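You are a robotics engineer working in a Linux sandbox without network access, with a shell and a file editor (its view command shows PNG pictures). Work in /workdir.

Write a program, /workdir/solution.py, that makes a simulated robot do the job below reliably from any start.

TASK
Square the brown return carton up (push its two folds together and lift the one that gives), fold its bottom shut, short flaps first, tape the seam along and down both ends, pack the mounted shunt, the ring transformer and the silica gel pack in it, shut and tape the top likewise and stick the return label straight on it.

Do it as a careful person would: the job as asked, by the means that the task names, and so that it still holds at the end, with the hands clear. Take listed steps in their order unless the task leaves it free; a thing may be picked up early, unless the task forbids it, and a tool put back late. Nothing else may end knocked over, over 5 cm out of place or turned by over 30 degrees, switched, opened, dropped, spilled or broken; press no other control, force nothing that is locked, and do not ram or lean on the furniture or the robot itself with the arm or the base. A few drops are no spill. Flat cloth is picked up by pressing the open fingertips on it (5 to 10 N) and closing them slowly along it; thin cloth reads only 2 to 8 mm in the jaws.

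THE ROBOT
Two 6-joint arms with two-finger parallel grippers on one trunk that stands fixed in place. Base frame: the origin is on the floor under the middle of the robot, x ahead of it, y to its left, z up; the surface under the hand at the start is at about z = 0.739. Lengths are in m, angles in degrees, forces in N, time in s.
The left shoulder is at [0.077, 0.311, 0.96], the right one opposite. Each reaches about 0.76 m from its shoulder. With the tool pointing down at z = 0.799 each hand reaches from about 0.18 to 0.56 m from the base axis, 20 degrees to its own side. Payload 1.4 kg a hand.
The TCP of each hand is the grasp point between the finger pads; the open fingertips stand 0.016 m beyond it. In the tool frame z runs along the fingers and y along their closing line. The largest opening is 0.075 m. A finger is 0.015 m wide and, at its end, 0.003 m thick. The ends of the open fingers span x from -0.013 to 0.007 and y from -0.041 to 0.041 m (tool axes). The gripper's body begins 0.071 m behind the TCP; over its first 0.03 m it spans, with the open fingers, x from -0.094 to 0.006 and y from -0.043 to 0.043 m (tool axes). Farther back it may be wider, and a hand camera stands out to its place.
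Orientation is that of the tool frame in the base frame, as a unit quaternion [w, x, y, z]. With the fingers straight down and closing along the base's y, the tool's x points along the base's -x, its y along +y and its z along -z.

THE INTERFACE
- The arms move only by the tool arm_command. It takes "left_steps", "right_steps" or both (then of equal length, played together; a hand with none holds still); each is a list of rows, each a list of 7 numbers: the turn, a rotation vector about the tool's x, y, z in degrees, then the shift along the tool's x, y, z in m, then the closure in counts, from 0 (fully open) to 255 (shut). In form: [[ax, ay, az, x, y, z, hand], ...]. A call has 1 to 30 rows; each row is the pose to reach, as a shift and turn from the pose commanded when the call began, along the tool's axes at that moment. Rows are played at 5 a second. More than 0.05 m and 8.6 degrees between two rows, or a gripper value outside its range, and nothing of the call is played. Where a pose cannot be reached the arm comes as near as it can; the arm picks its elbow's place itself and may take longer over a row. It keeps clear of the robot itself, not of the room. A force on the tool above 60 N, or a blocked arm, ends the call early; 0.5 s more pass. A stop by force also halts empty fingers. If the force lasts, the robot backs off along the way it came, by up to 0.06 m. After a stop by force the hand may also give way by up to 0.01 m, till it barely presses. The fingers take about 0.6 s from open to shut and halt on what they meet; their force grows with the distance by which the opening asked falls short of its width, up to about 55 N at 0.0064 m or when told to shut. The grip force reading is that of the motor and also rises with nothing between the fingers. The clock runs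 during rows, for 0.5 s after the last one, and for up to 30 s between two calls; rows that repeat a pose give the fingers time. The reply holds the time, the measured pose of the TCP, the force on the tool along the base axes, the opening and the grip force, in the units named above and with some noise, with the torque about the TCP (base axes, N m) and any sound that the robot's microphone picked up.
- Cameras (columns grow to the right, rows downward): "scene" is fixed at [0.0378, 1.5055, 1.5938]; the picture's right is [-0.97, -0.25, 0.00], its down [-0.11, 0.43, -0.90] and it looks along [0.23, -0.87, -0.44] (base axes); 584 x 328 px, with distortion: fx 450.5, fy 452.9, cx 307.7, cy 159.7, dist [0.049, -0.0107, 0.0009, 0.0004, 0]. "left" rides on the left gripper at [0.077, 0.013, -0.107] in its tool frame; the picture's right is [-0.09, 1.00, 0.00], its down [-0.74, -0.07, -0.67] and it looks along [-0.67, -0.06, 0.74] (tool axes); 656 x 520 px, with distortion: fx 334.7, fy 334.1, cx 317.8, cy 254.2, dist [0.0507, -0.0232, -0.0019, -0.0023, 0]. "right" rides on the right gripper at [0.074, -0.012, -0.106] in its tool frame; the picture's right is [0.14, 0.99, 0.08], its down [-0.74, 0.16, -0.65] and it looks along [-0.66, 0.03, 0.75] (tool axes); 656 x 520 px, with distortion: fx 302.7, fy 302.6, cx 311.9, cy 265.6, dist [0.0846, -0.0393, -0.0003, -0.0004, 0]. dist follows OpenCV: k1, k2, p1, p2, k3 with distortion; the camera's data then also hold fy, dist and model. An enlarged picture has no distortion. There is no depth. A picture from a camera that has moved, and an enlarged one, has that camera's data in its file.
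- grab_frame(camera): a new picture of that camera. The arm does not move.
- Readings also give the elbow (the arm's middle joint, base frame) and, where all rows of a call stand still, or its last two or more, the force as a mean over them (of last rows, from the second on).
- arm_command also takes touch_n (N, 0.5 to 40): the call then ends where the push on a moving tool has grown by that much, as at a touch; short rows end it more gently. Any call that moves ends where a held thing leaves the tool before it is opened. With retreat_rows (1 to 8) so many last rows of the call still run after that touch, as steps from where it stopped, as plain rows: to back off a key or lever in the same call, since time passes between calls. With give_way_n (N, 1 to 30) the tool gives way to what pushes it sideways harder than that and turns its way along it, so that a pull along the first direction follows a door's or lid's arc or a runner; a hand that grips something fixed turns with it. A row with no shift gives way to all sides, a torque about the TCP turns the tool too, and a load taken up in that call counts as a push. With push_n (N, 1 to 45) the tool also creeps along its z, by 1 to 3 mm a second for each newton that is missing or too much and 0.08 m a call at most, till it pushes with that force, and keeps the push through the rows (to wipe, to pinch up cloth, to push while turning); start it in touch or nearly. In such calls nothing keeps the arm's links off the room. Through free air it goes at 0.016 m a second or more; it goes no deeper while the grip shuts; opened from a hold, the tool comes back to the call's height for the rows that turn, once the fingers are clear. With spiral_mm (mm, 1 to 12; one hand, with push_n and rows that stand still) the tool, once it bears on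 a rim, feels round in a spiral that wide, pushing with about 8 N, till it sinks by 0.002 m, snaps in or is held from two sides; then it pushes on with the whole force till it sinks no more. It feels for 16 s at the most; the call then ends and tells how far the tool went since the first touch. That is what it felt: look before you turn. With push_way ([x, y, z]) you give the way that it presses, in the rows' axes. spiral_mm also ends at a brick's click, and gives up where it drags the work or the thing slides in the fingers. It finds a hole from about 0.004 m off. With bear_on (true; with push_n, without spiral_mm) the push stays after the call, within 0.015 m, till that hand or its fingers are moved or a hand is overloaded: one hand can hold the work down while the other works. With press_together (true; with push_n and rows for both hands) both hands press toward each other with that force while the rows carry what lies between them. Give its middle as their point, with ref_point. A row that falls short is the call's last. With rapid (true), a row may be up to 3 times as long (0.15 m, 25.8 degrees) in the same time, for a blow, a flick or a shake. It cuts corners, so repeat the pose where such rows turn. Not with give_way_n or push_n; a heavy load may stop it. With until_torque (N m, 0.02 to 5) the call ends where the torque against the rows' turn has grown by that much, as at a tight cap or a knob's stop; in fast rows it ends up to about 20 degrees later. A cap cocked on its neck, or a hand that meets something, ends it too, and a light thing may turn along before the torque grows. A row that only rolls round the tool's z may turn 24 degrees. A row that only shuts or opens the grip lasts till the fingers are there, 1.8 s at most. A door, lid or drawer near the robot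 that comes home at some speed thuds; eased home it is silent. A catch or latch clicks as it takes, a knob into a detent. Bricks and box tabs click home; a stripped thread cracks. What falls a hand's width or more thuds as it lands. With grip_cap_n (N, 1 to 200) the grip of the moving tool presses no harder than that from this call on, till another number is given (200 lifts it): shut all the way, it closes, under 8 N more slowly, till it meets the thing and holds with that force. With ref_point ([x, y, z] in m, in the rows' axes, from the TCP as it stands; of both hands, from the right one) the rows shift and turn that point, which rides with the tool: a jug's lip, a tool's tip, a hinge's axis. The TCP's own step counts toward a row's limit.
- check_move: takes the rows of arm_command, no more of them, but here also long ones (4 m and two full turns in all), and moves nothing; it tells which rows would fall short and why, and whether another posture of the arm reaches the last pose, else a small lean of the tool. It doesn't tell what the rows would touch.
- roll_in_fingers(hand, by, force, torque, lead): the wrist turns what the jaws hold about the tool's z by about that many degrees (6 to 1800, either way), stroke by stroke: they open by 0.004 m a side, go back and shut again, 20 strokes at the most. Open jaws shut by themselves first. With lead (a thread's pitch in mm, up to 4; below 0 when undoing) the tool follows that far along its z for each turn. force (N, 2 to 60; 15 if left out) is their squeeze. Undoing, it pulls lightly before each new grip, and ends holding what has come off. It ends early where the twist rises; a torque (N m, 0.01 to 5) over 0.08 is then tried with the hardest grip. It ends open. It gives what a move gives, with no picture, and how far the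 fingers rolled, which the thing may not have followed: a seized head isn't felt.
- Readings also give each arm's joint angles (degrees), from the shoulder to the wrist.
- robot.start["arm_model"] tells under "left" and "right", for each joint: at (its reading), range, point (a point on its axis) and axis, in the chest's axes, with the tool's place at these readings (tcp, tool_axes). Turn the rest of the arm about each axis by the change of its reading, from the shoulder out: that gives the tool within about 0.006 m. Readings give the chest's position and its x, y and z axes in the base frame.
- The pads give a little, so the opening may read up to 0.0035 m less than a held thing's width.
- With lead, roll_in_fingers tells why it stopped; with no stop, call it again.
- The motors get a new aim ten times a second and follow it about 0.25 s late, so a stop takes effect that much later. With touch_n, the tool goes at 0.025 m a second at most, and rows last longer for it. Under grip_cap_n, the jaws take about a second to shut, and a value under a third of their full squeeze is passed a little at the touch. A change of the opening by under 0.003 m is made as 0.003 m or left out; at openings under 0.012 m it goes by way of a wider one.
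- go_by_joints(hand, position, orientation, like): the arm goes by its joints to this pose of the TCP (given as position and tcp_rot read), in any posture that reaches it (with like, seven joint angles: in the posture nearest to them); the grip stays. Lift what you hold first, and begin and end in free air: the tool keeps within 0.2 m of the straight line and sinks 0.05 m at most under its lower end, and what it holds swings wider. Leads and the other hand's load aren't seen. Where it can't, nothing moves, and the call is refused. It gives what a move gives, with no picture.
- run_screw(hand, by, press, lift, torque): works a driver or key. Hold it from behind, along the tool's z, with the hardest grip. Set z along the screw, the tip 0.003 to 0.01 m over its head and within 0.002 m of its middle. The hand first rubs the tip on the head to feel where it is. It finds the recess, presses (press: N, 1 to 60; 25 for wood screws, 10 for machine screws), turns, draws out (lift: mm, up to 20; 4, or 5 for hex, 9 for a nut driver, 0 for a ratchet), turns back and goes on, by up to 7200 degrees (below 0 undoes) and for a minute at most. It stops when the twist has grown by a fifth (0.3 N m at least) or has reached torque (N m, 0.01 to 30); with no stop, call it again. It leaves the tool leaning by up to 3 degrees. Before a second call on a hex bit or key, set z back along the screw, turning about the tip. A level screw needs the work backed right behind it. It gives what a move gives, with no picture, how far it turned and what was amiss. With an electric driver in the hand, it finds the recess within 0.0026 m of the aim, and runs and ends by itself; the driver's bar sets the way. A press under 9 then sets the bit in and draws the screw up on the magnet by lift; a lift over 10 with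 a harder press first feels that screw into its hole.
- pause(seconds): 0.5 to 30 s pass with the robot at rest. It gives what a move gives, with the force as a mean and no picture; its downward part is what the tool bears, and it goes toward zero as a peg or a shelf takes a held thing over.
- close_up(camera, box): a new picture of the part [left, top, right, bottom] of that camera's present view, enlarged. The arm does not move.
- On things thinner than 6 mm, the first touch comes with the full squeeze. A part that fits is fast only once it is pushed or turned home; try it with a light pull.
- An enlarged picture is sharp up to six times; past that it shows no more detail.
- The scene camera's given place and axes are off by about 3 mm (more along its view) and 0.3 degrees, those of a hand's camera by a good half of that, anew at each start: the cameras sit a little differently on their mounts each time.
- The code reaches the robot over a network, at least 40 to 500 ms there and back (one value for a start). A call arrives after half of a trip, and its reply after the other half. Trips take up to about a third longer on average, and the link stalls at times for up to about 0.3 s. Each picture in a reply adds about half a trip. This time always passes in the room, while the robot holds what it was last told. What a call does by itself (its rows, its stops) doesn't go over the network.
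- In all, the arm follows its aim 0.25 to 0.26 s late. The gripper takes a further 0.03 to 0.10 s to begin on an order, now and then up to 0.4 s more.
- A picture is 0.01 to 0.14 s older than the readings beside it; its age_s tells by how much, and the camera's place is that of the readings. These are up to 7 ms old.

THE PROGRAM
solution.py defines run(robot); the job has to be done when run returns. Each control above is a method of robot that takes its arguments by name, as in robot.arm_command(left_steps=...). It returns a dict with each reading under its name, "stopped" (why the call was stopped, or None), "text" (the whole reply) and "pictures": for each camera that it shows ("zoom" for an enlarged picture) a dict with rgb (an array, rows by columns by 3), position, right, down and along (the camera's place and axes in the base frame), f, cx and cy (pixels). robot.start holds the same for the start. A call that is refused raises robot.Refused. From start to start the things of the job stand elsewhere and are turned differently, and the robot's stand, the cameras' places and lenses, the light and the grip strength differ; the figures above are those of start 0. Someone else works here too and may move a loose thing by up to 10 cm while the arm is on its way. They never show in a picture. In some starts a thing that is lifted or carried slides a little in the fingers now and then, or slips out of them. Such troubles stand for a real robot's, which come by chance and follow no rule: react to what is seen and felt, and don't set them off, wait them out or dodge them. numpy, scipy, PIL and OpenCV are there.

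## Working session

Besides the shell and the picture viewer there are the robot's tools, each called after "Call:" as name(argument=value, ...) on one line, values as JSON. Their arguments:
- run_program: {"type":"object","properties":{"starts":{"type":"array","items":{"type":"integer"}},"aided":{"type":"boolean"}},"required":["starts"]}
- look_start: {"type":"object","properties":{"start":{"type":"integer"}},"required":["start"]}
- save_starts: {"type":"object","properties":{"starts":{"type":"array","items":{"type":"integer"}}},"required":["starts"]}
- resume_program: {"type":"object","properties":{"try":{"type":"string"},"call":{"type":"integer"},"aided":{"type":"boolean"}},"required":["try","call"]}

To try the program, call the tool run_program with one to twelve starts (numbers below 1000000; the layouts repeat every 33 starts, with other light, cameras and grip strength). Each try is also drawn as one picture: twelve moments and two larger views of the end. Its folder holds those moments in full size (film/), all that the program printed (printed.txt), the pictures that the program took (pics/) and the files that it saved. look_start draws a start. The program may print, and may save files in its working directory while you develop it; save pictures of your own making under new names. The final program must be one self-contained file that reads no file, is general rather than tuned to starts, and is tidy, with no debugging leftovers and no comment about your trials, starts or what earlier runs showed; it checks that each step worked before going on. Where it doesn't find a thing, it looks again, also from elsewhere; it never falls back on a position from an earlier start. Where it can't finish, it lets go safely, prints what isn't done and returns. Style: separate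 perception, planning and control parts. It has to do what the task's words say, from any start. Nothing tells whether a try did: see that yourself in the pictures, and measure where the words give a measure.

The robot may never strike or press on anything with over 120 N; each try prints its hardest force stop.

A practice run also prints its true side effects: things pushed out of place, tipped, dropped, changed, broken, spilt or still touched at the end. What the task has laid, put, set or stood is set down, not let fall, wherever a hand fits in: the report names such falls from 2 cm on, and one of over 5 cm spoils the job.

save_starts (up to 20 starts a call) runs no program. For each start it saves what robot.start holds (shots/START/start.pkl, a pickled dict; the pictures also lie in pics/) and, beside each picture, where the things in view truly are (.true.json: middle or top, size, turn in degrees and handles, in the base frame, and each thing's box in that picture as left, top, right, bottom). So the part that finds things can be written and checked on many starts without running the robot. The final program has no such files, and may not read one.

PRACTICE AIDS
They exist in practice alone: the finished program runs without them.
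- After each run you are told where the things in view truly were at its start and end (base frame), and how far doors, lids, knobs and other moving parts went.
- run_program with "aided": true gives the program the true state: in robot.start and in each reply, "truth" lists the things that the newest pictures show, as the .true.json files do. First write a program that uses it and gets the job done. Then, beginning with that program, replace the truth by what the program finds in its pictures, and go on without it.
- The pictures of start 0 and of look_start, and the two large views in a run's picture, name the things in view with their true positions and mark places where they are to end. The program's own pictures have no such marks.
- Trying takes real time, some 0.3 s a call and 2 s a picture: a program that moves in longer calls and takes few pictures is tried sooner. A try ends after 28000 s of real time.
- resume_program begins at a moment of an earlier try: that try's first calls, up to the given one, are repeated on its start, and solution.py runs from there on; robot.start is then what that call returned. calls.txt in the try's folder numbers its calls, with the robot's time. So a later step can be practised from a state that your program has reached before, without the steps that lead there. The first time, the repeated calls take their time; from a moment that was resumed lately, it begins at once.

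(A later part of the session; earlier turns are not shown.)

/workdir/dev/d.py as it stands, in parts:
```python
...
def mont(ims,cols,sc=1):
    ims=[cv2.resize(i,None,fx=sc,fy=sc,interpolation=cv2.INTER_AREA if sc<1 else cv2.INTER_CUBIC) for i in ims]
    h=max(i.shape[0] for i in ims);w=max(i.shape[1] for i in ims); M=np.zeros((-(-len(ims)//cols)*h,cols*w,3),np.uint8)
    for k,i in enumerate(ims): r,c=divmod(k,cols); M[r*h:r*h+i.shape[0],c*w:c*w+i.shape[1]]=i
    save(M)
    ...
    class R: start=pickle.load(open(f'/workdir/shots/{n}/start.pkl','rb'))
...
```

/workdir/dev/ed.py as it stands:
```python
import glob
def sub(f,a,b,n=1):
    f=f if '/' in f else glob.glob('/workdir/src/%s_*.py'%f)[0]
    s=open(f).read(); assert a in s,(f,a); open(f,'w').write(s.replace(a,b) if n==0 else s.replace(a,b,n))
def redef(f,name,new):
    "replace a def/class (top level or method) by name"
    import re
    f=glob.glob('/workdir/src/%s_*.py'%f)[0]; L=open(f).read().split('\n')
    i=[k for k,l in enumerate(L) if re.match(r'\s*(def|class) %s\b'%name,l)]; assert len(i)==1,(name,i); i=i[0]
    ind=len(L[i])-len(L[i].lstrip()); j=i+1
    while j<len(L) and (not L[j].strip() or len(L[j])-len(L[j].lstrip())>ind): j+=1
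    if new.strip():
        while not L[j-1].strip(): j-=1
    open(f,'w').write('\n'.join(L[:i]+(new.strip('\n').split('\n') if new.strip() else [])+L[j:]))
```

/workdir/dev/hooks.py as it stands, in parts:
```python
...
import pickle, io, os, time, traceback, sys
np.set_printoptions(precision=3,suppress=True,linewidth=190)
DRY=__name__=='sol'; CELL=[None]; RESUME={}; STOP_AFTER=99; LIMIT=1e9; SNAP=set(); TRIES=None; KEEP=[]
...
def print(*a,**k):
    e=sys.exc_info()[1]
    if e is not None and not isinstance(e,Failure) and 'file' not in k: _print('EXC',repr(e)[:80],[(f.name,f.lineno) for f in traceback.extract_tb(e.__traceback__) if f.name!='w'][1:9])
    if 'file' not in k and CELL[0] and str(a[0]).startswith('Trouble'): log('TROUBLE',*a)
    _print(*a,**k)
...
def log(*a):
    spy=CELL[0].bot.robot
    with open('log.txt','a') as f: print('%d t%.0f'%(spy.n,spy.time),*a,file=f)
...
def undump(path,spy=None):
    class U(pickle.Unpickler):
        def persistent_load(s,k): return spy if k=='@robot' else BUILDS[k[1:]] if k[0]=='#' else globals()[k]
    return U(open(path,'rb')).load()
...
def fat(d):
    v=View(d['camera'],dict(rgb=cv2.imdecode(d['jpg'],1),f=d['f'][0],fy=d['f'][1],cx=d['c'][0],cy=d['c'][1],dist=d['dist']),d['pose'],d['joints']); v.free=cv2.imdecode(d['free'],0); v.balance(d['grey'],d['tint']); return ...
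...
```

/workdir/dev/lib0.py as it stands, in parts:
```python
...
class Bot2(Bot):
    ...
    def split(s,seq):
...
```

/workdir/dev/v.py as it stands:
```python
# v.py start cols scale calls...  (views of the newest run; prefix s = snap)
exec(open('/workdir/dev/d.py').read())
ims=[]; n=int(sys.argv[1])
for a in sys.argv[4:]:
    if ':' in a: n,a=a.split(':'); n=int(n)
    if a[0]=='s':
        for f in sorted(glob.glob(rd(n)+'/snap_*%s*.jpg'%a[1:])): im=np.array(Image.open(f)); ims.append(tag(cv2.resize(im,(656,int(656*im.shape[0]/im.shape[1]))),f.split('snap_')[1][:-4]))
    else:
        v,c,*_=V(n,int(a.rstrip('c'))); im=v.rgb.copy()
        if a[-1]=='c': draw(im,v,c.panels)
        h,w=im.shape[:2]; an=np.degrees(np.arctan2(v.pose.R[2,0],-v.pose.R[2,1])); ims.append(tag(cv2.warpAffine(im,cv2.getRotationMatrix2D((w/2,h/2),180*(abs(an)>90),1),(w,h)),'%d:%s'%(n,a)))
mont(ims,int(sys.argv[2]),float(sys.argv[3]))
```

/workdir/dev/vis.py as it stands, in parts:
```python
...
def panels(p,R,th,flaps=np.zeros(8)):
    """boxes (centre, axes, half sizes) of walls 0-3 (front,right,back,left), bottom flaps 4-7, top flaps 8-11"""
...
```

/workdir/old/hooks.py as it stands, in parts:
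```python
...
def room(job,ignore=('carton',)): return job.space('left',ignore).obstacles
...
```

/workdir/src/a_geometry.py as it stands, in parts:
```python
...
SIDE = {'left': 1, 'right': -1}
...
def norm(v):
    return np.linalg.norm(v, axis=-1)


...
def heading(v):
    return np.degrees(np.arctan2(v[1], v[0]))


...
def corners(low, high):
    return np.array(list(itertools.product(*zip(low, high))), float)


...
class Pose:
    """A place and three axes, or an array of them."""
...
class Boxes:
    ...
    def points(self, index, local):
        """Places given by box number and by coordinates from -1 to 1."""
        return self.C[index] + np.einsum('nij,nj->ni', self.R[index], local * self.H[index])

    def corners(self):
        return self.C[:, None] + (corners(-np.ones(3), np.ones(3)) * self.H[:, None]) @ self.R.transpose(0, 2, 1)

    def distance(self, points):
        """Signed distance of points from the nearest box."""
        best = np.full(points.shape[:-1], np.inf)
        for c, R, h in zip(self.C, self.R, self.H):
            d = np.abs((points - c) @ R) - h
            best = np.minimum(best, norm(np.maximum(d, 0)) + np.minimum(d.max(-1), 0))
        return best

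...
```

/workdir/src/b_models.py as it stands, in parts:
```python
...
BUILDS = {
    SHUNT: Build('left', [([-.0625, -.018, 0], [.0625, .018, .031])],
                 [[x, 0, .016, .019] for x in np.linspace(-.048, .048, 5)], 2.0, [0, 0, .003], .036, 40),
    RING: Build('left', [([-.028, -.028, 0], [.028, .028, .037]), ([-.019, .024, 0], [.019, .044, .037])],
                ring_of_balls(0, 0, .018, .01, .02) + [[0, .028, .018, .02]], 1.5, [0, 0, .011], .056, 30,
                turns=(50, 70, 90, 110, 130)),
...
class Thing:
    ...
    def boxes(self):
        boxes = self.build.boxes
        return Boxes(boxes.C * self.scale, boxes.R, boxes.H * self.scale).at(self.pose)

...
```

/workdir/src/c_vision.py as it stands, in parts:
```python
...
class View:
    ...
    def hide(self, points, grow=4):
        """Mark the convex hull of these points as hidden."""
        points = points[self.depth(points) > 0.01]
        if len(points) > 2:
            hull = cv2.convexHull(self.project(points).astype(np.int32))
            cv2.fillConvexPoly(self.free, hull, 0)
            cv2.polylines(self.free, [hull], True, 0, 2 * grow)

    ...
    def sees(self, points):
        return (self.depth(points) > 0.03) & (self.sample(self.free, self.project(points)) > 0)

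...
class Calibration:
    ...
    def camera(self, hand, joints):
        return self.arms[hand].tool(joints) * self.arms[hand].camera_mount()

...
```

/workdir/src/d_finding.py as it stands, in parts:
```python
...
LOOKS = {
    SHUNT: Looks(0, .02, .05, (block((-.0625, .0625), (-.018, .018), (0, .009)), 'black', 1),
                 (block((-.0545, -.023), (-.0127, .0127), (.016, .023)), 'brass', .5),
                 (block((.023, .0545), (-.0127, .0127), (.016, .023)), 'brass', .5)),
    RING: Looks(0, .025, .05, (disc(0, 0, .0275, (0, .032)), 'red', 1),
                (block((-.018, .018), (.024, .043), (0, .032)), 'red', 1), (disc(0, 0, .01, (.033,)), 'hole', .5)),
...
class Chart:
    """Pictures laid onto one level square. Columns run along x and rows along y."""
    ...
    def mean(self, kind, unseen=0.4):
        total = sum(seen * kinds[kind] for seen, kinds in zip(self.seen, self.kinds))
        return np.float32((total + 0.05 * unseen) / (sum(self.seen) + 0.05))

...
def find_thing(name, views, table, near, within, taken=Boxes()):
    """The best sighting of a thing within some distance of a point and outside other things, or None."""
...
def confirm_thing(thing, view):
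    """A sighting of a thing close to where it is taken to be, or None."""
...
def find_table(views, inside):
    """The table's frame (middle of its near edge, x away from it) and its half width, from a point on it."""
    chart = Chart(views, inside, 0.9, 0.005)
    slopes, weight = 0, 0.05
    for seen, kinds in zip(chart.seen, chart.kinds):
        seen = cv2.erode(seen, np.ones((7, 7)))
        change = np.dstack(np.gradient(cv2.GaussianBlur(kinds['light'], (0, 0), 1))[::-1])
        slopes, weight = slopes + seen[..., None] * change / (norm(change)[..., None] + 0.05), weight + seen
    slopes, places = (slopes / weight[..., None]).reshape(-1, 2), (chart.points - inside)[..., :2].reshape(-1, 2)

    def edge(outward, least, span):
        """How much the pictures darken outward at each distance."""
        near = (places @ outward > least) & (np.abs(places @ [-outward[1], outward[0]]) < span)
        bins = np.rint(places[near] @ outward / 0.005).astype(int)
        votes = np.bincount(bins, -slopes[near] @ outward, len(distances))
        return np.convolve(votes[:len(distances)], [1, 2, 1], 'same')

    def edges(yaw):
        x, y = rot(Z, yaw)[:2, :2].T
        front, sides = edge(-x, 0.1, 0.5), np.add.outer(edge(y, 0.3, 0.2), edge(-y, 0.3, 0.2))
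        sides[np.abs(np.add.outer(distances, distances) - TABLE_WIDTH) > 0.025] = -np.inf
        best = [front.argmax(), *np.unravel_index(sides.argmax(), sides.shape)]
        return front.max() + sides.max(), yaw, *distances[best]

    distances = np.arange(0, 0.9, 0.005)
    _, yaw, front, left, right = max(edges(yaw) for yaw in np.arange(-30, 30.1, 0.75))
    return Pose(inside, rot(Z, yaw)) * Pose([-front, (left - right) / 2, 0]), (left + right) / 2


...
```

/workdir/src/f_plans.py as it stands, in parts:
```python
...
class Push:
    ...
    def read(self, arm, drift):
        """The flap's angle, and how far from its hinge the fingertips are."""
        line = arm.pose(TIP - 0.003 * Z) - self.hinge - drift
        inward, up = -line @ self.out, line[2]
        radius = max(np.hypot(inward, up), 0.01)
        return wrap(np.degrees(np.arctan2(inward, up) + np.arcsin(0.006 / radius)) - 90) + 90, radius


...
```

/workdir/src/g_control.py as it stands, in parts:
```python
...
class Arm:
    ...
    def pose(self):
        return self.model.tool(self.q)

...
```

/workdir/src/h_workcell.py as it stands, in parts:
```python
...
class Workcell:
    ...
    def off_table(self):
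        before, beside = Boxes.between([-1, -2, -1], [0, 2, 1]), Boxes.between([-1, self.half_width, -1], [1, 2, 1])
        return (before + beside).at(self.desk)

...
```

```bash
cd /workdir && python3 dev/v.py 262 4 0.62 52 54 67 73 130 132 142 144 260:457 260:463 260:465 260:469; sed -n 200,333p src/d_finding.py
```

```text
        return front.max() + sides.max(), yaw, *distances[best]

    distances = np.arange(0, 0.9, 0.005)
    _, yaw, front, left, right = max(edges(yaw) for yaw in np.arange(-30, 30.1, 0.75))
    return Pose(inside, rot(Z, yaw)) * Pose([-front, (left - right) / 2, 0]), (left + right) / 2


LEAFLET_TILT = rot(Y, -54.0)
LEAFLET = Boxes.between([-.005, -.22, -.15], [.33, .22, .005])


def find_leaflet(views, desk):
    """The tilted leaflet's pose: its brown drawings agree between the pictures only on its own plane."""
    sheet = vectors(np.arange(0.02, 0.2, 0.006)[:, None], np.arange(-0.5, 0.5, 0.006), 0)

    def agreement(pose):
        points = pose(sheet)
        seen = np.array([view.sees(points) for view in views])
        card = np.array([view.sample(view.card, view.project(points)) for view in views])
        return (((seen * card).sum(0) / (seen.sum(0) + 1)) ** 3).sum(0)

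    poses = [desk * Pose([depth, 0, 0], rot(Z, yaw) @ LEAFLET_TILT)
             for depth, yaw in zip(*grid(np.arange(0.38, 0.62, 0.015), range(-12, 13, 4)))]
    pose = max(poses, key=lambda p: agreement(p).sum())
    along = np.convolve(np.minimum(agreement(pose), 2), np.hanning(80) ** 0.3, 'same')
    return pose * Pose(sheet[0, along.argmax()] * Y)


# ======================================================================== perception: the carton's state


def find_flat_carton(view, table, near):
    """The flat carton's pose. The slots between its flaps are off centre and tell which way round it lies."""
    sighting = find_thing(FLAT, [view], table, near, 0.35)
    if sighting is None or sighting.visible < 0.7 or sighting.match < 0.8:
        return None
    along = np.outer([-1, 1], np.arange(0.065, 0.125, 0.003)).ravel()
    slots = vectors(np.arange(0.03, 0.05, 0.001)[:, None], along, 0.009)
    light, found = np.ascontiguousarray(view.colour[..., 0]), []
    for turn in (0.0, 180.0):
        pose = sighting.pose.turned(rot(Z, turn), Carton(sighting.pose).middle)
        fit = Fit([view], lambda x: [Carton(nudge(x, view.pose.p) * pose).panels], [.015] * 3 + [3] * 3)
        points = (nudge(fit.x, view.pose.p) * pose)(slots)
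        darkness = view.sample(closing(light, 15) - light, view.project(points)) * view.sees(points)
        found.append((darkness.mean(1).max(), pose))
    (faint, _), (clear, pose) = sorted(found, key=lambda f: f[0])
    return pose if clear > 1.5 * faint + 0.03 else None


def search_carton(views, carton, within, turns):
    """The carton slid to where its outline covers the most card and tape."""
    steps = np.linspace(-within, within, 15)
    x, y, turn = grid(steps, steps, turns)
    motions = carton.slide(carton.middle + vectors(x, y, 0), turn)
    points = motions[:, None](carton.panels.corners().reshape(-1, 3))
    scores = np.zeros(len(x))
    for view in views:
        warm = ramp((view.colour[..., 1:] - view.grey).sum(2) / view.tint.sum(), .4, .7)
        gain = cv2.resize((warm - 0.5) * view.free, None, fx=0.25, fy=0.25, interpolation=cv2.INTER_AREA)
        for k, pixels in enumerate(view.project(points).astype(np.int32)):
            inside = cv2.fillConvexPoly(np.zeros(gain.shape, np.uint8), cv2.convexHull(pixels), 1, shift=2)
            scores[k] += gain[inside > 0].sum()
    return carton.moved(motions[scores.argmax()])


def fit_carton(views, carton, shift=0.015, shear=5.0, bend=5.0):
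    """The carton's state fitted to the edges in some pictures, and that fit."""
    upper = np.repeat([carton.upper_end == BOTTOM, carton.upper_end != BOTTOM], 4)

    def state(x):
        flaps = carton.flaps.copy()
        flaps[upper] += x[4:8]
        return Carton(carton.slide(carton.middle + [x[0], x[1], 0], x[2]) * carton.pose, carton.opening + x[3], flaps)

    def model(x):
        panels = state(x).panels
        return [panels.at(Pose(camera_error)) for camera_error in x[8:].reshape(-1, 3)]

    spread = [shift, shift, 400 * shift, shear] + [bend] * 4 + [0.0015] * 3 * len(views)
    fit = max((Fit(views, model, spread, seed=seed) for seed in range(2)), key=lambda f: f.share)
    return state(fit.x), fit


def rim_evidence(views, panels):
    """How many more of the panels' rim points lie on an edge than would by chance."""
    total = 0.0
    for view in views:
        index, _, *rims = visible_rims(view, panels)
        if len(index):
            total += (rim_scores(view, *rims, 2).max(1) - 0.4).sum()
    return total


def search_flaps(views, carton):
    """The carton with each upper flap at the angle that agrees best with the pictures."""
    for side in (0, 2, 1, 3):
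        states = [carton] + [carton.folded([side], angle) for angle in range(-18, 124, 3)]
        scores = np.array([rim_evidence(views, state.panels) for state in states])
        carton = states[np.argmax(scores + 4 * (np.arange(len(states)) == 0))]
    return carton


def locate_carton(views, guesses):
    """The carton's state and how much of its outline shows.

    It is as the first guess says, or one of them slid and sheared."""
    carton, fit = fit_carton(views, guesses[0])
    if fit.share < 0.65:
        sheared = [guesses[0].sheared(opening) for opening in (55, 70, 110, 125) if guesses[0].can_shear()]
        guesses = [search_carton(views, guess, 0.12, range(-45, 46, 9)) for guess in guesses + sheared]
        other = max((fit_carton(views, guess) for guess in guesses), key=lambda f: f[1].share)
        if other[1].share > fit.share + 0.05 * (fit.share > 0.45):
            carton, fit = other
    if carton.upper_end is not None and carton.upper_flaps()[::2].min() < 75:
        guess = search_flaps(views, carton)
        if guess is not carton:
            carton, fit = fit_carton(views, guess, 0.005)
    shut = np.repeat(carton.flaps.reshape(2, 4)[:, ::2].min(1) > 75, 4)
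    flaps = np.select([shut, np.abs(carton.flaps) < 7], [90, 0], carton.flaps)
    return Carton(carton.pose, carton.opening, flaps), fit.share


def taped_share(views, carton, points, across):
    """The share of these points that look unlike the bare card on both sides, or None if too few are in view."""
    taped, seen = np.zeros(len(points), bool), np.zeros(len(points), bool)
    for view in views:
        lanes = points[:, None] + np.outer([0.01, -0.048, 0.048], across)
        length, _, _, face = carton.panels.cast(view.pose.p, lanes[:, 0] - view.pose.p)
        clear = view.sees(lanes).all(1) & (length > 0.97) & ((face * unit(view.pose.p - points)).sum(1) > 0.25)
        colour = view.sample(view.colour, view.project(lanes))
        taped, seen = taped | clear & (norm(colour[:, 0] - colour[:, 1:].mean(1)) > 0.055), seen | clear
    return taped.sum() / seen.sum() if seen.mean() > 0.6 else None
```

View /workdir/dev/m.png

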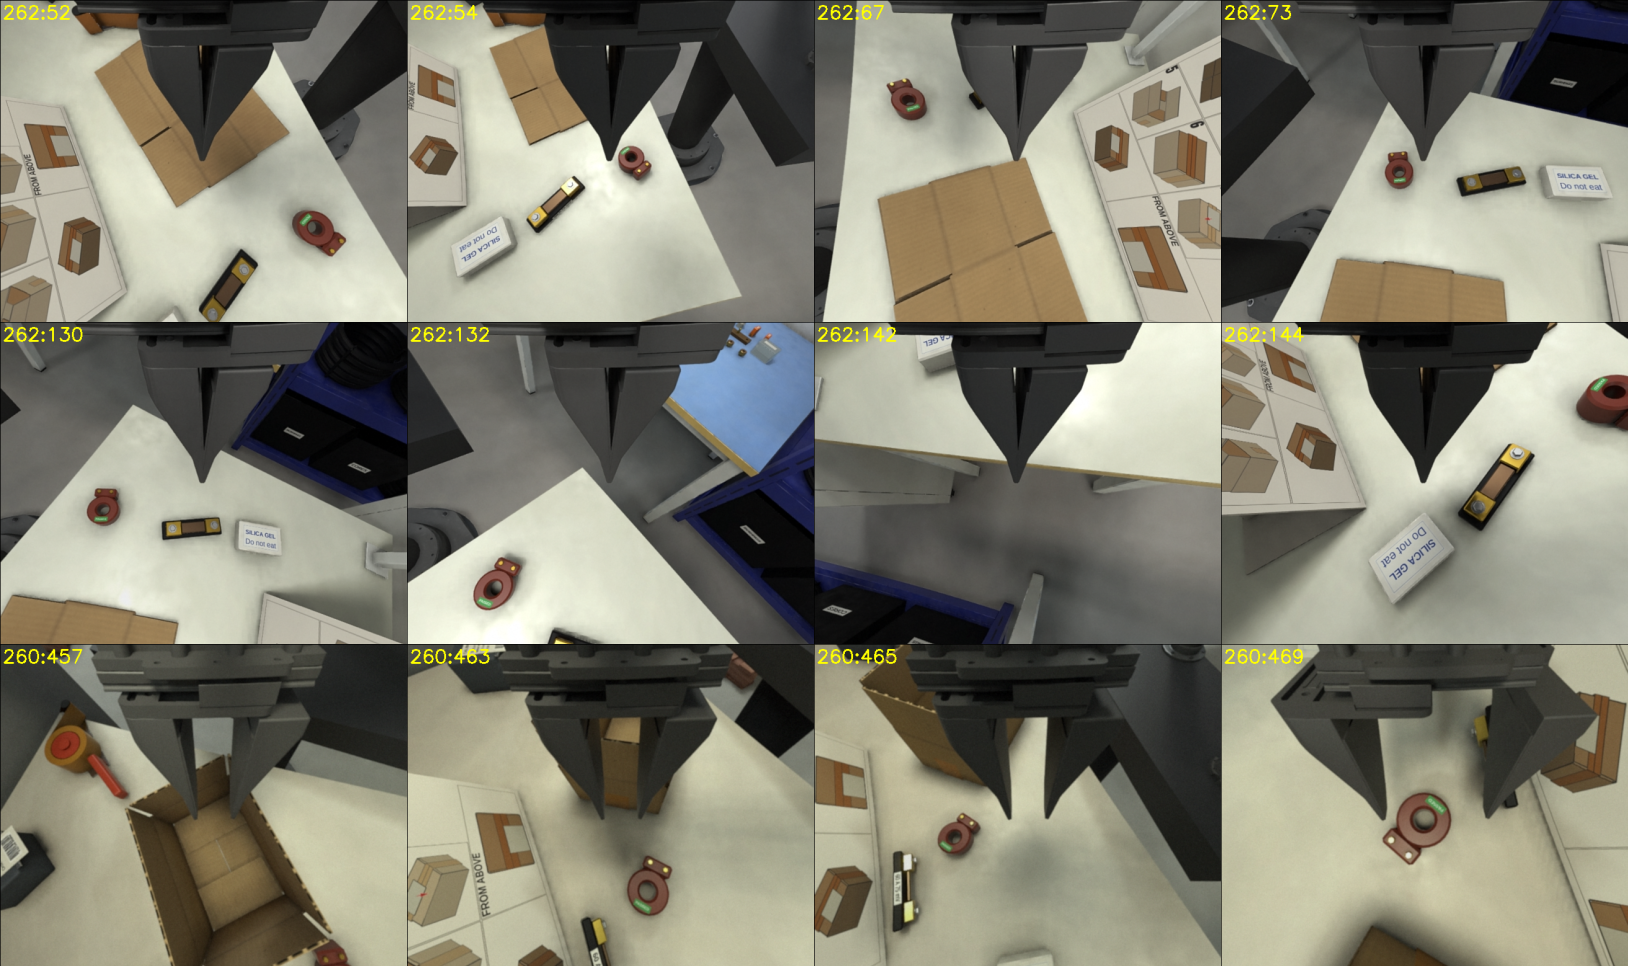

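```bash
cd /workdir && nproc && free -g | head -2 && df -h . | tail -1 && for r in 071 076 078 082; do ls runs/${r}_start*/view_*.pkl 2>/dev/null | wc -l; done; sed -n 150,200p dev/hooks.py; sed -n 1,27p src/f_plans.py; sed -n 72,150p src/f_plans.py; grep -h DESK runs/0[78]*/log.txt | awk '{print $0}' | sed 's/.*DESK//' | cut -c1-70 | head -70
```

```text
2
               total        used        free      shared  buff/cache   available
Mem:               3           0           3           0           0           3
/dev/vda        252G   17G   65G  21% /
2009
2005
1969
2064
    CELL[0]=cell=cell or Workcell(spy); install(); extra(cell)
    try:
        if loose:
            for h,a in cell.bot.arms.items(): a.halt(read_pose(robot.start,h)); a.grip=closure(a.opening)
            RESUME.get('fix',lambda c:0)(cell); look_anew(cell)
        for k in range(first,min(len(STEPS),STOP_AFTER+1)):
            log('=====',k,STEPS[k][0])
            if not attempt(cell,*STEPS[k]):
                print('FAILED',k,STEPS[k][0]); attempt(cell,'let go',let_go)
                if k not in(6,7,8,12): break
            checkpoint(cell,k+1)
        else: print('DONE')
    except (Exception,TimeLimit) as e:
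        print('ERROR',repr(e),[(f.name,f.lineno) for f in traceback.extract_tb(e.__traceback__) if f.name!='w'][1:9])
    print('real %.0f cpu %.0f'%(time.time()-t0,time.process_time())); pickle.dump(spy.log,open('log.pkl','wb'))
def extra(cell): pass
# ======================================================================== planning: the moves of the job

DOWN = frame(-Z, x=-X)
ACROSS, ASLANT, PACKING = -90.0, -28.0, -126.0
SHIFTS = {ACROSS: np.zeros(3), ASLANT: np.array([0.03, -0.04, 0]), PACKING: np.array([-0.005, 0.03, 0])}
LABEL_LANE = Boxes.between([-.06, -.2, -.075], [.06, 0, 0])


def tips(points, R, sink=0.003):
    """Tool poses whose fingertips reach a little beyond these points."""
    return Pose(points, R) * Pose(sink * Z - TIP)


def best_of(plans, what):
    """Of several (options, ...) the one with the best way."""
    plan = max(plans, key=lambda p: p[0].score[0])
    if plan[0].margins[0, 0] < -3:
        raise Failure('no arm can ' + what)
    return plan


def best_pair(options, enough=0.03):
    """For each hand the rank of the way that goes best with the other hand's."""
    _, right, left = options['right'].beside(options['left'], enough)
    return {'left': left, 'right': right}


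def gaps_round(thing, places, boxes):
    balls = thing.balls()
    return (boxes.distance(places[:, None](balls[:, :3])) - balls[:, 3]).min(1)


def free_places(cell, thing, zone):
    """Places within reach where a thing would lie free and outside a zone, and the gaps round it there."""
    spots = np.transpose(grid(np.arange(0.06, 0.46, 0.025), np.arange(-0.55, 0.54, 0.025), range(0, 360, 15)))
    for _ in range(3):
        places = cell.desk * Pose(spots * [1, 1, 0] + LOOKS[thing.name].level * Z, rot(Z, spots[:, 2]))
        near = norm((places.p - arm_base(thing.hand))[:, :2]) < 0.62
        near &= (spots[:, 0] > 0.055) & (np.abs(spots[:, 1]) < 0.555)
        spots, places = spots[near], places[near]
        gap = gaps_round(thing, places, cell.room(thing.name, 'table') + zone)
        if (gap > 0.008).sum() > 300:
            break
        spots = np.vstack(spots[np.argsort(-gap)[:300]] + cell.rng.uniform(-1, 1, (12, 300, 3)) * [0.015, 0.015, 8])
    return places[gap > 0.008], gap[gap > 0.008]


def plan_parking(cell, thing, grips, now, wanted, zone):
    """A grip for now and a free place outside a zone from where one of the wanted grips can follow."""
    arm, (places, gap) = cell.bot[thing.hand], free_places(cell, thing, zone)
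    if not len(gap) or not np.isfinite(wanted.max()):
        raise Failure('there is no free place for the ' + thing.name)
    spare = gaps_round(thing, places, work_zone(cell) + LABEL_LANE.at(cell.things[LABEL].pose))

    def best_grips(scores):
        some = np.flatnonzero(np.isfinite(scores))
        some = some[np.argsort(-scores[some])]
        some = some[np.sort(np.unique(some % grips.square, return_index=True)[1])[:40]]
        margin = joint_margin(arm.model.joints(places[:, None] * grips.held[some] + 0.03 * Z))
        total = scores[some] + 2 * merit(margin, 25)
        return some[total.argmax(1)], total.max(1)

    (first, a), (second, b) = best_grips(now), best_grips(wanted)
    score = a + b + merit(gap, 0.04) + 2 * ramp(spare, -0.02, 0.01) - 2 * norm(places.p - thing.pose.p)
    few = np.argsort(-score)[:900]
    score = score[few] + sum(reach_options(cell, thing, places[few] * grips.held[k[few]], grips.opening).scores
                             for k in (first, second))
    if not np.isfinite(score.max()):
        raise Failure('the %s cannot be set down within reach' % thing.name)
    return first[few[score.argmax()]], places[few[score.argmax()]]


def plan_putting(cell, thing):
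    """A free place for a thing that is held."""
    grips = Grips(thing)
    same = np.where(norm(grips.held.p - thing.grip.p) + norm(grips.held.R - thing.grip.R).sum(1) < 1e-6, 0, -np.inf)
    return plan_parking(cell, thing, grips, same, same, work_zone(cell))[1]


def plan_return(cell, thing, grips):
    """How well each grip can lay a thing back about where it was found, and the place for each."""
    x, y, turn = grid((0, -.02, .02), (0, -.02, .02), (0, -18, 18))
    places = Pose(thing.home.p + vectors(x, y, 0), rot(Z, turn) @ thing.home.R)
    scores = np.array([grip_scores(cell, Thing(thing.name, place), grips)
                       - 100 * in_zone(Thing(thing.name, place), cell.room(thing.name, 'table')) for place in places])
    cost = np.hypot(x, y) / 0.02 + np.abs(turn) / 18
    scores = np.where((grips.askew == 0) & (scores > -50), scores - cost[:, None], -np.inf)
    if not np.isfinite(scores.max()):
        raise Failure('the place of the %s cannot be reached' % thing.name)
    k = np.arange(len(grips.cost)) % grips.square
    return scores.max(0)[k], places[scores.argmax(0)[k]]


def plan_retreat(cell, hand):
    """A pose a little way off from where a hand is, with as much room as can be had."""
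    arm = cell.bot[hand]
    poses = arm.pose + 0.05 * unit(vectors(*grid((-1, 0, 1), (-1, 0, 1), (0.01, 1, 2))) - arm.pose.R[:, 2])
    q = arm.model.joints(poses)
    return poses[np.argmax(cell.space(hand).clearance(q) + np.minimum(joint_margin(q), 0))]


def plan_pull(cell, thing, force, hook):
    """A way to draw a far thing nearer, or one that lies against the robot away, and the fingers' opening.

    The upper pad bears on its top while the lower finger stays in front of it; or both hook over its far edge."""
    box, balls, drop = thing.boxes(), thing.balls(), 0.008 if hook else LOOKS[thing.name].top - 0.005
 [ 0.25  -0.136  0.737] -8.249999999991694 0.605 leaflet [ 0.694 -0.22
 [ 0.202 -0.055  0.742] 10.499999999989384 0.6025 leaflet [0.602 0.181
 [ 0.237 -0.041  0.738] 3.7499999999962443 0.6074999999999999 leaflet 
 [ 0.261 -0.016  0.73 ] 2.249999999997749 0.5875 leaflet [ 0.687 -0.04
 [0.221 0.033 0.733] -8.999999999990925 0.605 leaflet [0.662 0.01  0.7
 [ 0.189 -0.116  0.737] 7.499999999992457 0.605 leaflet [ 0.646 -0.009
 [ 0.218 -0.012  0.73 ] -5.249999999994734 0.6100000000000001 leaflet 
 [ 0.228 -0.034  0.736] -14.249999999985464 0.6000000000000001 leaflet
 [ 0.303 -0.028  0.745] -4.49999999999549 0.605 leaflet [ 0.79  -0.032
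 [ 0.219 -0.047  0.731] 7.499999999992457 0.61 leaflet [0.666 0.107 0.
 [ 0.204 -0.066  0.743] 5.249999999994734 0.6025 leaflet [0.663 0.082 
 [0.24  0.003 0.745] 12.749999999987045 0.5875 leaflet [0.611 0.079 0.
 [ 0.218 -0.011  0.73 ] -5.249999999994734 0.6100000000000001 leaflet 
 [0.24  0.003 0.746] 12.749999999987045 0.5875 leaflet [0.61  0.079 0.
 [0.227 0.046 0.739] 5.999999999993977 0.605 leaflet [0.706 0.131 0.73
 [ 0.25  -0.023  0.743] -8.249999999991694 0.6025 leaflet [ 0.678 -0.0
 [ 0.293 -0.041  0.741] -11.999999999987827 0.5875 leaflet [ 0.738 -0.
 [ 0.218 -0.011  0.73 ] -5.249999999994734 0.6100000000000001 leaflet 
 [ 0.228 -0.024  0.745] -2.249999999997749 0.605 leaflet [ 0.697 -0.00
 [ 0.212 -0.017  0.743] -2.249999999997749 0.605 leaflet [0.659 0.035 
 [ 0.207 -0.012  0.729] -0.7499999999992499 0.605 leaflet [0.643 0.057
 [ 0.205 -0.133  0.735] -11.999999999987827 0.6025 leaflet [ 0.643 -0.
 [0.205 0.008 0.741] 7.499999999992457 0.6074999999999999 leaflet [0.6
 [0.205 0.011 0.74 ] 7.499999999992457 0.605 leaflet [0.638 0.211 0.74
 [0.239 0.036 0.737] -1.4999999999984994 0.605 leaflet [0.627 0.083 0.
 [0.323 0.015 0.739] 5.999999999993977 0.605 leaflet [0.751 0.203 0.73
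 [ 0.22  -0.048  0.738] -8.999999999990925 0.6025 leaflet [ 0.66  -0.1
 [0.227 0.046 0.739] 5.999999999993977 0.605 leaflet [0.706 0.131 0.73
 [ 0.249 -0.023  0.744] -8.999999999990925 0.605 leaflet [ 0.678 -0.05
 [ 0.252 -0.119  0.739] -8.249999999991694 0.5875 leaflet [ 0.693 -0.2
 [0.276 0.017 0.747] -9.749999999990154 0.61 leaflet [ 0.713 -0.035  0
 [ 0.237 -0.081  0.741] -0.7499999999992499 0.6025 leaflet [ 0.688 -0.
 [0.248 0.059 0.74 ] 6.749999999993219 0.5925 leaflet [0.727 0.138 0.7
 [ 0.36  -0.018  0.74 ] 10.499999999989384 0.595 leaflet [0.837 0.068 
 [0.202 0.103 0.743] 14.249999999985464 0.6 leaflet [0.617 0.274 0.743
 [0.332 0.015 0.745] -6.749999999993219 0.6075 leaflet [ 0.802 -0.013 
 [0.219 0.03  0.737] -3.7499999999962443 0.6025 leaflet [0.68  0.051 0
 [0.27  0.028 0.744] -11.999999999987827 0.5875 leaflet [ 0.686 -0.122
 [0.27  0.047 0.728] 0.0 0.605 leaflet [0.755 0.081 0.728]
 [0.289 0.121 0.729] 8.999999999990925 0.5875 leaflet [0.764 0.225 0.7
 [ 0.243 -0.014  0.747] 12.749999999987045 0.6025 leaflet [0.613 0.092
 [ 0.255 -0.021  0.742] -8.249999999991694 0.6000000000000001 leaflet 
 [ 0.285 -0.055  0.741] -11.999999999987827 0.6025 leaflet [ 0.747 -0.
 [ 0.214 -0.006  0.729] -5.249999999994734 0.605 leaflet [ 0.618 -0.12
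 [ 0.227 -0.025  0.747] -2.249999999997749 0.605 leaflet [ 0.683 -0.00
 [ 0.21  -0.022  0.746] -2.249999999997749 0.605 leaflet [0.658 0.03  
 [0.228 0.043 0.738] 5.999999999993977 0.6074999999999999 leaflet [0.7
 [ 0.207 -0.015  0.727] -0.7499999999992499 0.6074999999999999 leaflet
 [ 0.203 -0.139  0.735] -11.999999999987827 0.5975 leaflet [ 0.642 -0.
 [0.203 0.016 0.74 ] 7.499999999992457 0.605 leaflet [0.637 0.21  0.74
 [0.238 0.034 0.736] -1.4999999999984994 0.605 leaflet [0.63  0.082 0.
 [ 0.347 -0.211  0.742] 5.999999999993977 0.5875 leaflet [0.758 0.188 
 [0.323 0.009 0.74 ] 5.999999999993977 0.605 leaflet [0.756 0.196 0.74
```

```bash
cd /workdir && cat > dev/ttable.py <<'EOF'
exec(open('/workdir/dev/d.py').read())
def survey_views(d):
    out=[]; L=open(d+'/log.txt').read().split('\n'); a=0
    for l in L:
        w=l.split()
        if len(w)>2 and w[2]=='FLAT' and w[3]!='None': a=int(w[0])
        if len(w)>2 and w[2]=='DESK':
            fs=[f for f in sorted(glob.glob(d+'/view_*.pkl')) if a<int(f[-8:-4])<=int(w[0])]; out.append(fs)
    return out
def load_survey(d,fs):
    cell=undump(d+'/1.ckpt')[0]; vs=[]
    for f in fs:
        D=undump(f); v=fat(D[0]); v.pose=cell.bot.calibration.camera(v.camera,v.joints); vs.append(v)
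    return vs,D[1],cell
if __name__=='__main__':
    ims=[]
    for a in sys.argv[1:]:
        d='/workdir/runs/'+a
        for fs in survey_views(d):
            vs,c,cell=load_survey(d,fs); inside=np.array([*c.middle[:2],cell.table]); ch=Chart(vs,inside,.9,.005)
            im=np.clip(np.exp(ch.mean('light',0)),0,255).astype(np.uint8); im=cv2.cvtColor(im,cv2.COLOR_GRAY2RGB)
            desk,h=find_table(vs,inside); P=desk(np.array([[.6,-h,0],[0,-h,0],[0,h,0],[.6,h,0]])); P=((P-ch.points[0,0])[:,:2]/.005).astype(np.int32)
            cv2.polylines(im,[P],False,(255,0,0),1); ims.append(im); print(a,desk.p,heading(desk.R[:,0]),h)
    mont(ims,4,1.1)
EOF
grep -l "0.5875" runs/0[78]*/log.txt; python3 dev/ttable.py 082_start262 078_start136 078_start176 076_start138 076_start136 078_start193 082_start253
```

```text
runs/071_start144/log.txt
runs/071_start152/log.txt
runs/073_start152/log.txt
runs/076_start138/log.txt
runs/078_start165/log.txt
runs/078_start186/log.txt
runs/078_start193/log.txt
runs/082_start262/log.txt
082_start262 [ 0.342 -0.212  0.74 ] 5.999999999993977 0.5875
082_start262 [0.323 0.009 0.74 ] 5.999999999993977 0.605
078_start136 [ 0.249 -0.023  0.744] -8.999999999990925 0.605
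078_start176 [0.219 0.03  0.737] -3.7499999999962443 0.6025
076_start138 [ 0.293 -0.041  0.741] -11.999999999987827 0.5875
076_start136 [ 0.25  -0.023  0.743] -8.249999999991694 0.6025
078_start193 [0.289 0.121 0.729] 8.999999999990925 0.5875
082_start253 [ 0.227 -0.025  0.747] -2.249999999997749 0.605
```

View /workdir/dev/m.png

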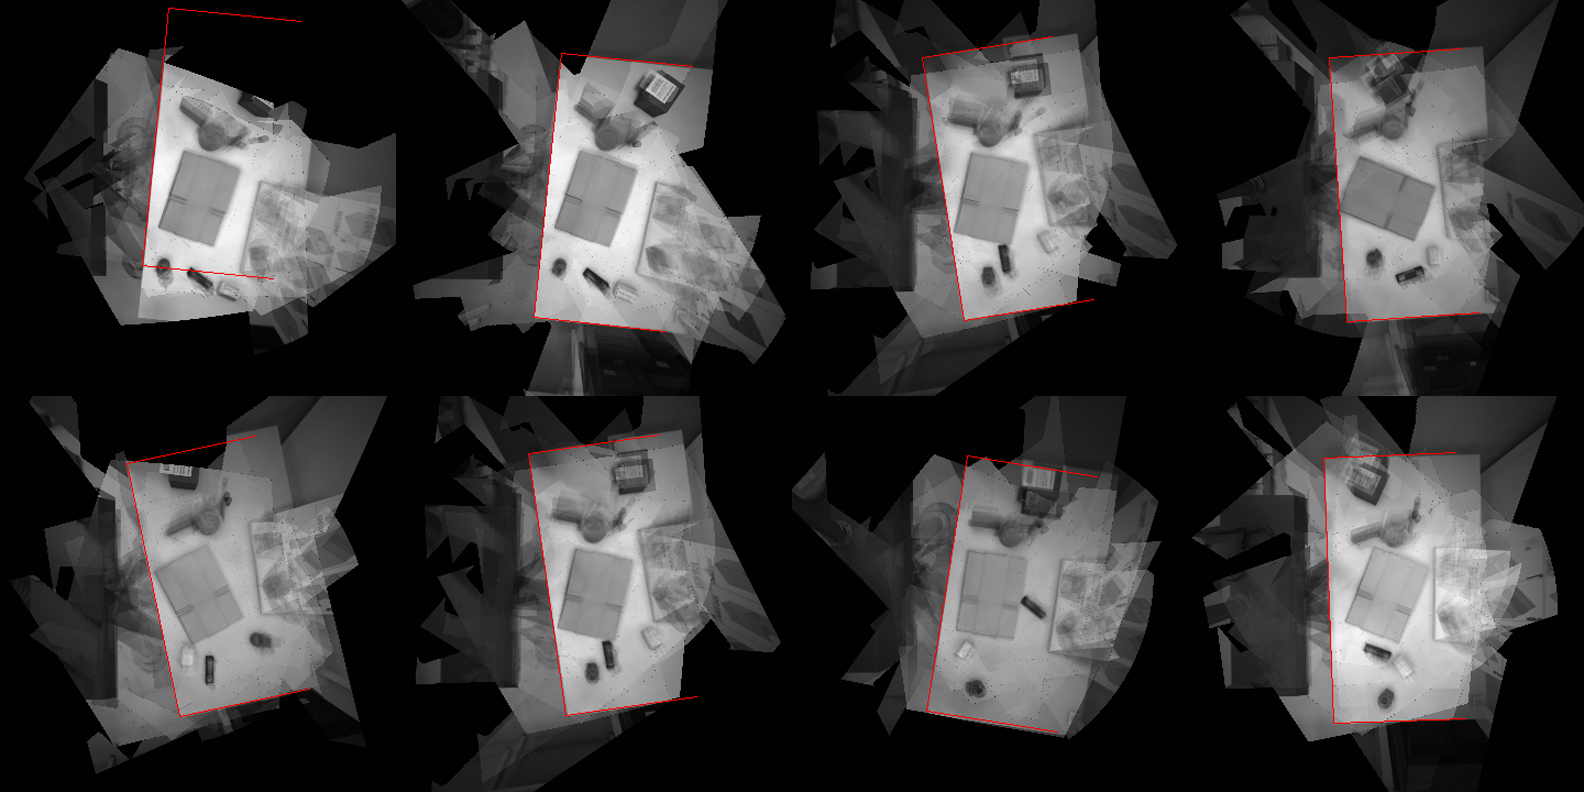

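```bash
cd /workdir && cat > /tmp/e.py <<'EOF'
exec(open('/workdir/dev/ed.py').read())
sub('d','''    """The table's frame (middle of its near edge, x away from it) and its half width, from a point on it."""''',
'''    """The table's frame (middle of its near edge, x away from it) and its half width, from a point on it.

    Also tells what length of its side edges showed."""''')
sub('d','''return front.max() + sides.max(), yaw, *distances[best]''','''return front.max() + sides.max(), sides.max(), yaw, *distances[best]''')
sub('d','''    _, yaw, front, left, right = max(edges''','''    _, votes, yaw, front, left, right = max(edges''')
sub('d','''Pose([-front, (left - right) / 2, 0]), (left + right) / 2''','''Pose([-front, (left - right) / 2, 0]), (left + right) / 2, votes / 600''')
EOF
python3 /tmp/e.py; cat > /tmp/t2.py <<'EOF'
__name__='x'
exec(open('/workdir/dev/ttable.py').read())
for d in sorted(glob.glob('/workdir/runs/07[68]_start*')+glob.glob('/workdir/runs/082_start*')):
    for fs in survey_views(d):
        try: vs,c,cell=load_survey(d,fs)
        except Exception as e: print(d,e); continue
        desk,h,v=find_table(vs,np.array([*c.middle[:2],cell.table])); print(d[-12:],desk.p,'%.0f %.3f %.2f'%(heading(desk.R[:,0]),h,v),end=' | ')
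EOF
time python3 /tmp/t2.py
```

```text
076_start136 [ 0.25  -0.023  0.743] -8 0.603 0.65 | 076_start138 [ 0.293 -0.041  0.741] -12 0.588 0.39 | 076_start147 [ 0.218 -0.011  0.73 ] -5 0.610 0.50 | 076_start154 [ 0.228 -0.024  0.745] -2 0.605 0.43 | 076_start155 [ 0.212 -0.017  0.743] -2 0.605 0.64 | 076_start157 [ 0.207 -0.012  0.729] -1 0.605 0.27 | 076_start159 [ 0.205 -0.133  0.735] -12 0.603 0.51 | 076_start161 [0.205 0.011 0.74 ] 7 0.605 0.46 | 076_start161 [0.205 0.011 0.74 ] 7 0.605 0.54 | 076_start162 [0.239 0.036 0.737] -1 0.605 0.65 | 076_start163 [0.323 0.015 0.739] 6 0.605 0.42 | 076_start164 [ 0.22  -0.048  0.738] -9 0.603 0.52 | /076_start90 [0.227 0.046 0.739] 6 0.605 0.51 | 078_start136 [ 0.249 -0.023  0.744] -9 0.605 0.64 | 078_start165 [ 0.252 -0.119  0.739] -8 0.588 0.40 | 078_start166 [0.276 0.017 0.747] -10 0.610 0.58 | 078_start167 [ 0.237 -0.081  0.741] -1 0.603 0.42 | 078_start168 [0.248 0.059 0.74 ] 7 0.593 0.38 | 078_start170 [ 0.36  -0.018  0.74 ] 10 0.595 0.31 | 078_start173 [0.202 0.103 0.743] 14 0.600 0.19 | 078_start174 [0.332 0.015 0.745] -7 0.608 0.68 | 078_start176 [0.219 0.03  0.737] -4 0.603 0.60 | 078_start186 [0.27  0.028 0.744] -12 0.588 0.43 | 078_start191 [0.27  0.047 0.728] 0 0.605 0.43 | 078_start193 [0.289 0.121 0.729] 9 0.588 0.14 | 082_start218 [ 0.243 -0.014  0.747] 13 0.603 0.74 | 082_start235 [ 0.255 -0.021  0.742] -8 0.600 0.47 | 082_start237 [ 0.285 -0.055  0.741] -12 0.603 0.43 | 082_start246 [ 0.214 -0.006  0.729] -5 0.605 0.64 | 082_start253 [ 0.227 -0.025  0.747] -2 0.605 0.59 | 082_start254 [ 0.21  -0.022  0.746] -2 0.605 0.29 | 082_start255 [0.228 0.043 0.738] 6 0.607 0.49 | 082_start256 [ 0.207 -0.015  0.727] -1 0.607 0.63 | 082_start258 [ 0.203 -0.139  0.735] -12 0.598 0.27 | 082_start260 [0.203 0.016 0.74 ] 7 0.605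 0.22 | 082_start261 [0.238 0.034 0.736] -1 0.605 0.50 | 082_start262 [ 0.342 -0.212  0.74 ] 6 0.588 0.10 | 082_start262 [0.323 0.009 0.74 ] 6 0.605 0.66 | 
real	0m46.575s
user	0m45.341s
sys	0m1.632s
```

```bash
cd /workdir && cat > dev/tf2.py <<'EOF'
# tf2.py mode names runglob [every]: true finds (mode t) or false finds with the thing hidden (mode f) on saved views
exec(open('/workdir/dev/d.py').read())
from multiprocessing import Pool
mode,names,pat=sys.argv[1],[eval(x) for x in sys.argv[2].split(',')],sys.argv[3]; every=int(sys.argv[4]) if len(sys.argv)>4 else 1
NEW=hasattr(Workcell,'table_view')
def job(d):
    try: cell=undump(d+'/1.ckpt')[0]
    except Exception: return []
    out=[]; L=open(d+'/log.txt').read()
    for name in names:
        ks=sorted({int(m) for m in re.findall(r'(?:FIND|GLANCE) %s \[(\d+)\]'%(name if mode=='t' else '(?:%s)'%'|'.join(n for n in BUILDS if BUILDS[n].hand==BUILDS[name].hand)),L)})
        for k in ks[::every]:
            v,c,tc,T,arms,things=undump(d+'/view_%04d.pkl'%k); v=fat(v); t=T[name]
            cell.carton,cell.things=c,things
            if tc is not None and norm(tc.middle-c.middle)>.03: continue
            taken=cell.room(name,'table')
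            if NEW: v.hide(c.panels.corners().reshape(-1,3)); taken=taken+cell.off_table()
            if mode=='t':
                if t is None or c.panels.distance(t.p[None])[0]<.02 or norm((t.p-c.middle)[:2])<.1: continue
                p=np.array([*t.p[:2],cell.table+LOOKS[name].level])
                if 'GLANCE %s [%d]'%(name,k) in L:
                    if norm((things[name].pose.p-p)[:2])>.015: continue
                    s=confirm_thing(things[name],v); kind='g'
                else: s=find_thing(name,[v],cell.table,p+[.03,.02,0],.14,taken); kind='f'
                vis=v.sees(p+LOOKS[name].top*Z+.6*LOOKS[name].radius*np.linspace(-1,1,9)[:,None]*t.R[:,0]).mean()
                out.append((name,d[-12:],k,kind,vis,s and s.match,s and norm((s.pose.p-p)[:2])))
            else:
                for q in (t,things.get(name) and things[name].pose):
                    if q is not None: v.hide(Pose([*q.p[:2],cell.table+LOOKS[name].level],q.R)(BUILDS[name].boxes.corners().reshape(-1,3)*1.2),6)
                s=find_thing(name,[v],cell.table,cell.desk([.25,.33*SIDE[BUILDS[name].hand],0]),.36,taken)
                out.append((name,d[-12:],k,s and (round(s.match,2),round(s.visible,2),s.pose.p[:2].round(2))))
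    return out
R=sum(Pool(2).map(job,sorted(sum((glob.glob('/workdir/runs/'+p) for p in pat.split(',')),[]))),[])
for name in names:
    r=[x for x in R if x[0]==name]
    if mode=='t':
        ok=[x for x in r if x[5] and x[6]<.015]; m=np.array([x[5] for x in ok]); e=np.array([x[6] for x in ok])*1e3
        print(name,len(r),'ok',len(ok),'match pct',np.percentile(m,[1,5,25,50]).round(2),'err',np.percentile(e,[50,95]).round(1))
        print('  missed',[(x[1][:3]+x[1][-3:],x[2],x[3],round(x[4],1)) for x in r if not x[5] and x[4]>.5]); print('  wrong',[(x[1][:3]+x[1][-3:],x[2],round(x[4],1),round(x[5],2),round(x[6],3)) for x in r if x[5] and x[6]>=.015])
    else: print(name,len(r),'false',sum(x[3] is not None for x in r),[(x[1][:3]+x[1][-3:],x[2],*x[3]) for x in r if x[3]][:14])
EOF
sed -i 's/^np.set_printoptions(precision=3,suppress=True,linewidth=190)/np.set_printoptions(precision=3,suppress=True,linewidth=190,legacy="1.25")/' dev/hooks.py; python3 -c "import numpy; print(numpy.__version__)"; export OMP_NUM_THREADS=1; time python3 dev/tf2.py t SHUNT,RING,SILICA '07[68]_*,082_*'; time python3 dev/tf2.py f SHUNT,RING,SILICA '078_*,082_*' 3
```

```text
2.3.5
mounted shunt 119 ok 98 match pct [0.64 0.72 0.81 0.87] err [3.2 7.5]
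  missed [('076154', 62, 'f', 1.0), ('076161', 97, 'f', 1.0), ('078173', 61, 'f', 1.0), ('078173', 67, 'f', 1.0), ('082218', 58, 'f', 1.0), ('082253', 437, 'g', 1.0), ('082253', 439, 'f', 1.0), ('082255', 444, 'g', 1.0), ('082258', 58, 'f', 1.0), ('082260', 58, 'f', 1.0), ('082260', 463, 'f', 0.6), ('082260', 465, 'f', 1.0)]
  wrong [('082253', 441, 1.0, 0.67, 0.122)]
ring transformer 139 ok 97 match pct [0.71 0.78 0.82 0.84] err [3.9 7.1]
  missed [('076161', 170, 'f', 1.0), ('076161', 581, 'g', 1.0), ('076161', 583, 'f', 1.0)]
  wrong [('082260', 491, 1.0, 0.78, 0.021)]
silica gel pack 124 ok 109 match pct [0.9  0.92 0.97 0.99] err [4.6 9.9]
  missed [('076147', 513, 'f', 0.7), ('076159', 79, 'g', 1.0), ('078191', 510, 'g', 1.0)]
  wrong []
mounted shunt 120 false 15 [('078165', 584, 0.74, 1.0, array([0.6 , 0.03])), ('078165', 657, 0.71, 0.42, array([0.52, 0.02])), ('078166', 484, 0.9, 0.65, array([0.53, 0.02])), ('078166', 505, 0.84, 0.61, array([0.5, 0.1])), ('078167', 477, 0.9, 1.0, array([0.67, 0.04])), ('078170', 502, 0.92, 0.56, array([0.55, 0.01])), ('078173', 504, 0.8, 1.0, array([0.38, 0.11])), ('078186', 409, 0.66, 0.47, array([0.42, 0.14])), ('078186', 449, 0.68, 0.81, array([0.61, 0.04])), ('078191', 506, 0.92, 1.0, array([ 0.59, -0.  ])), ('078193', 476, 0.63, 0.72, array([0.4 , 0.11])), ('082253', 437, 0.89, 0.98, array([0.61, 0.  ])), ('082253', 443, 0.71, 0.79, array([0.6, 0. ])), ('082256', 472, 0.73, 0.94, array([0.62, 0.04]))]
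ring transformer 120 false 6 [('078136', 477, 0.76, 0.59, array([0.54, 0.58])), ('078165', 584, 0.84, 0.88, array([0.9 , 0.42])), ('078165', 590, 0.72, 1.0, array([0.56, 0.48])), ('078191', 445, 0.66, 0.57, array([0.62, 0.68])), ('082262', 63, 0.86, 0.79, array([0.51, 0.74])), ('082262', 540, 0.71, 0.53, array([0.48, 0.68]))]
silica gel pack 120 false 1 [('082255', 523, 0.61, 0.82, array([0.58, 0.72]))]
real	2m5.409s
user	3m50.943s
sys	0m2.332s

real	3m15.924s
user	5m40.279s
sys	0m3.185s
```

```bash
cd /workdir && python3 dev/v.py 154 4 0.6 62 173:61 173:67 218:58 255:444 258:58 161:170 161:581 161:583 159:79 191:510 165:590
```

```text
(no output)
```

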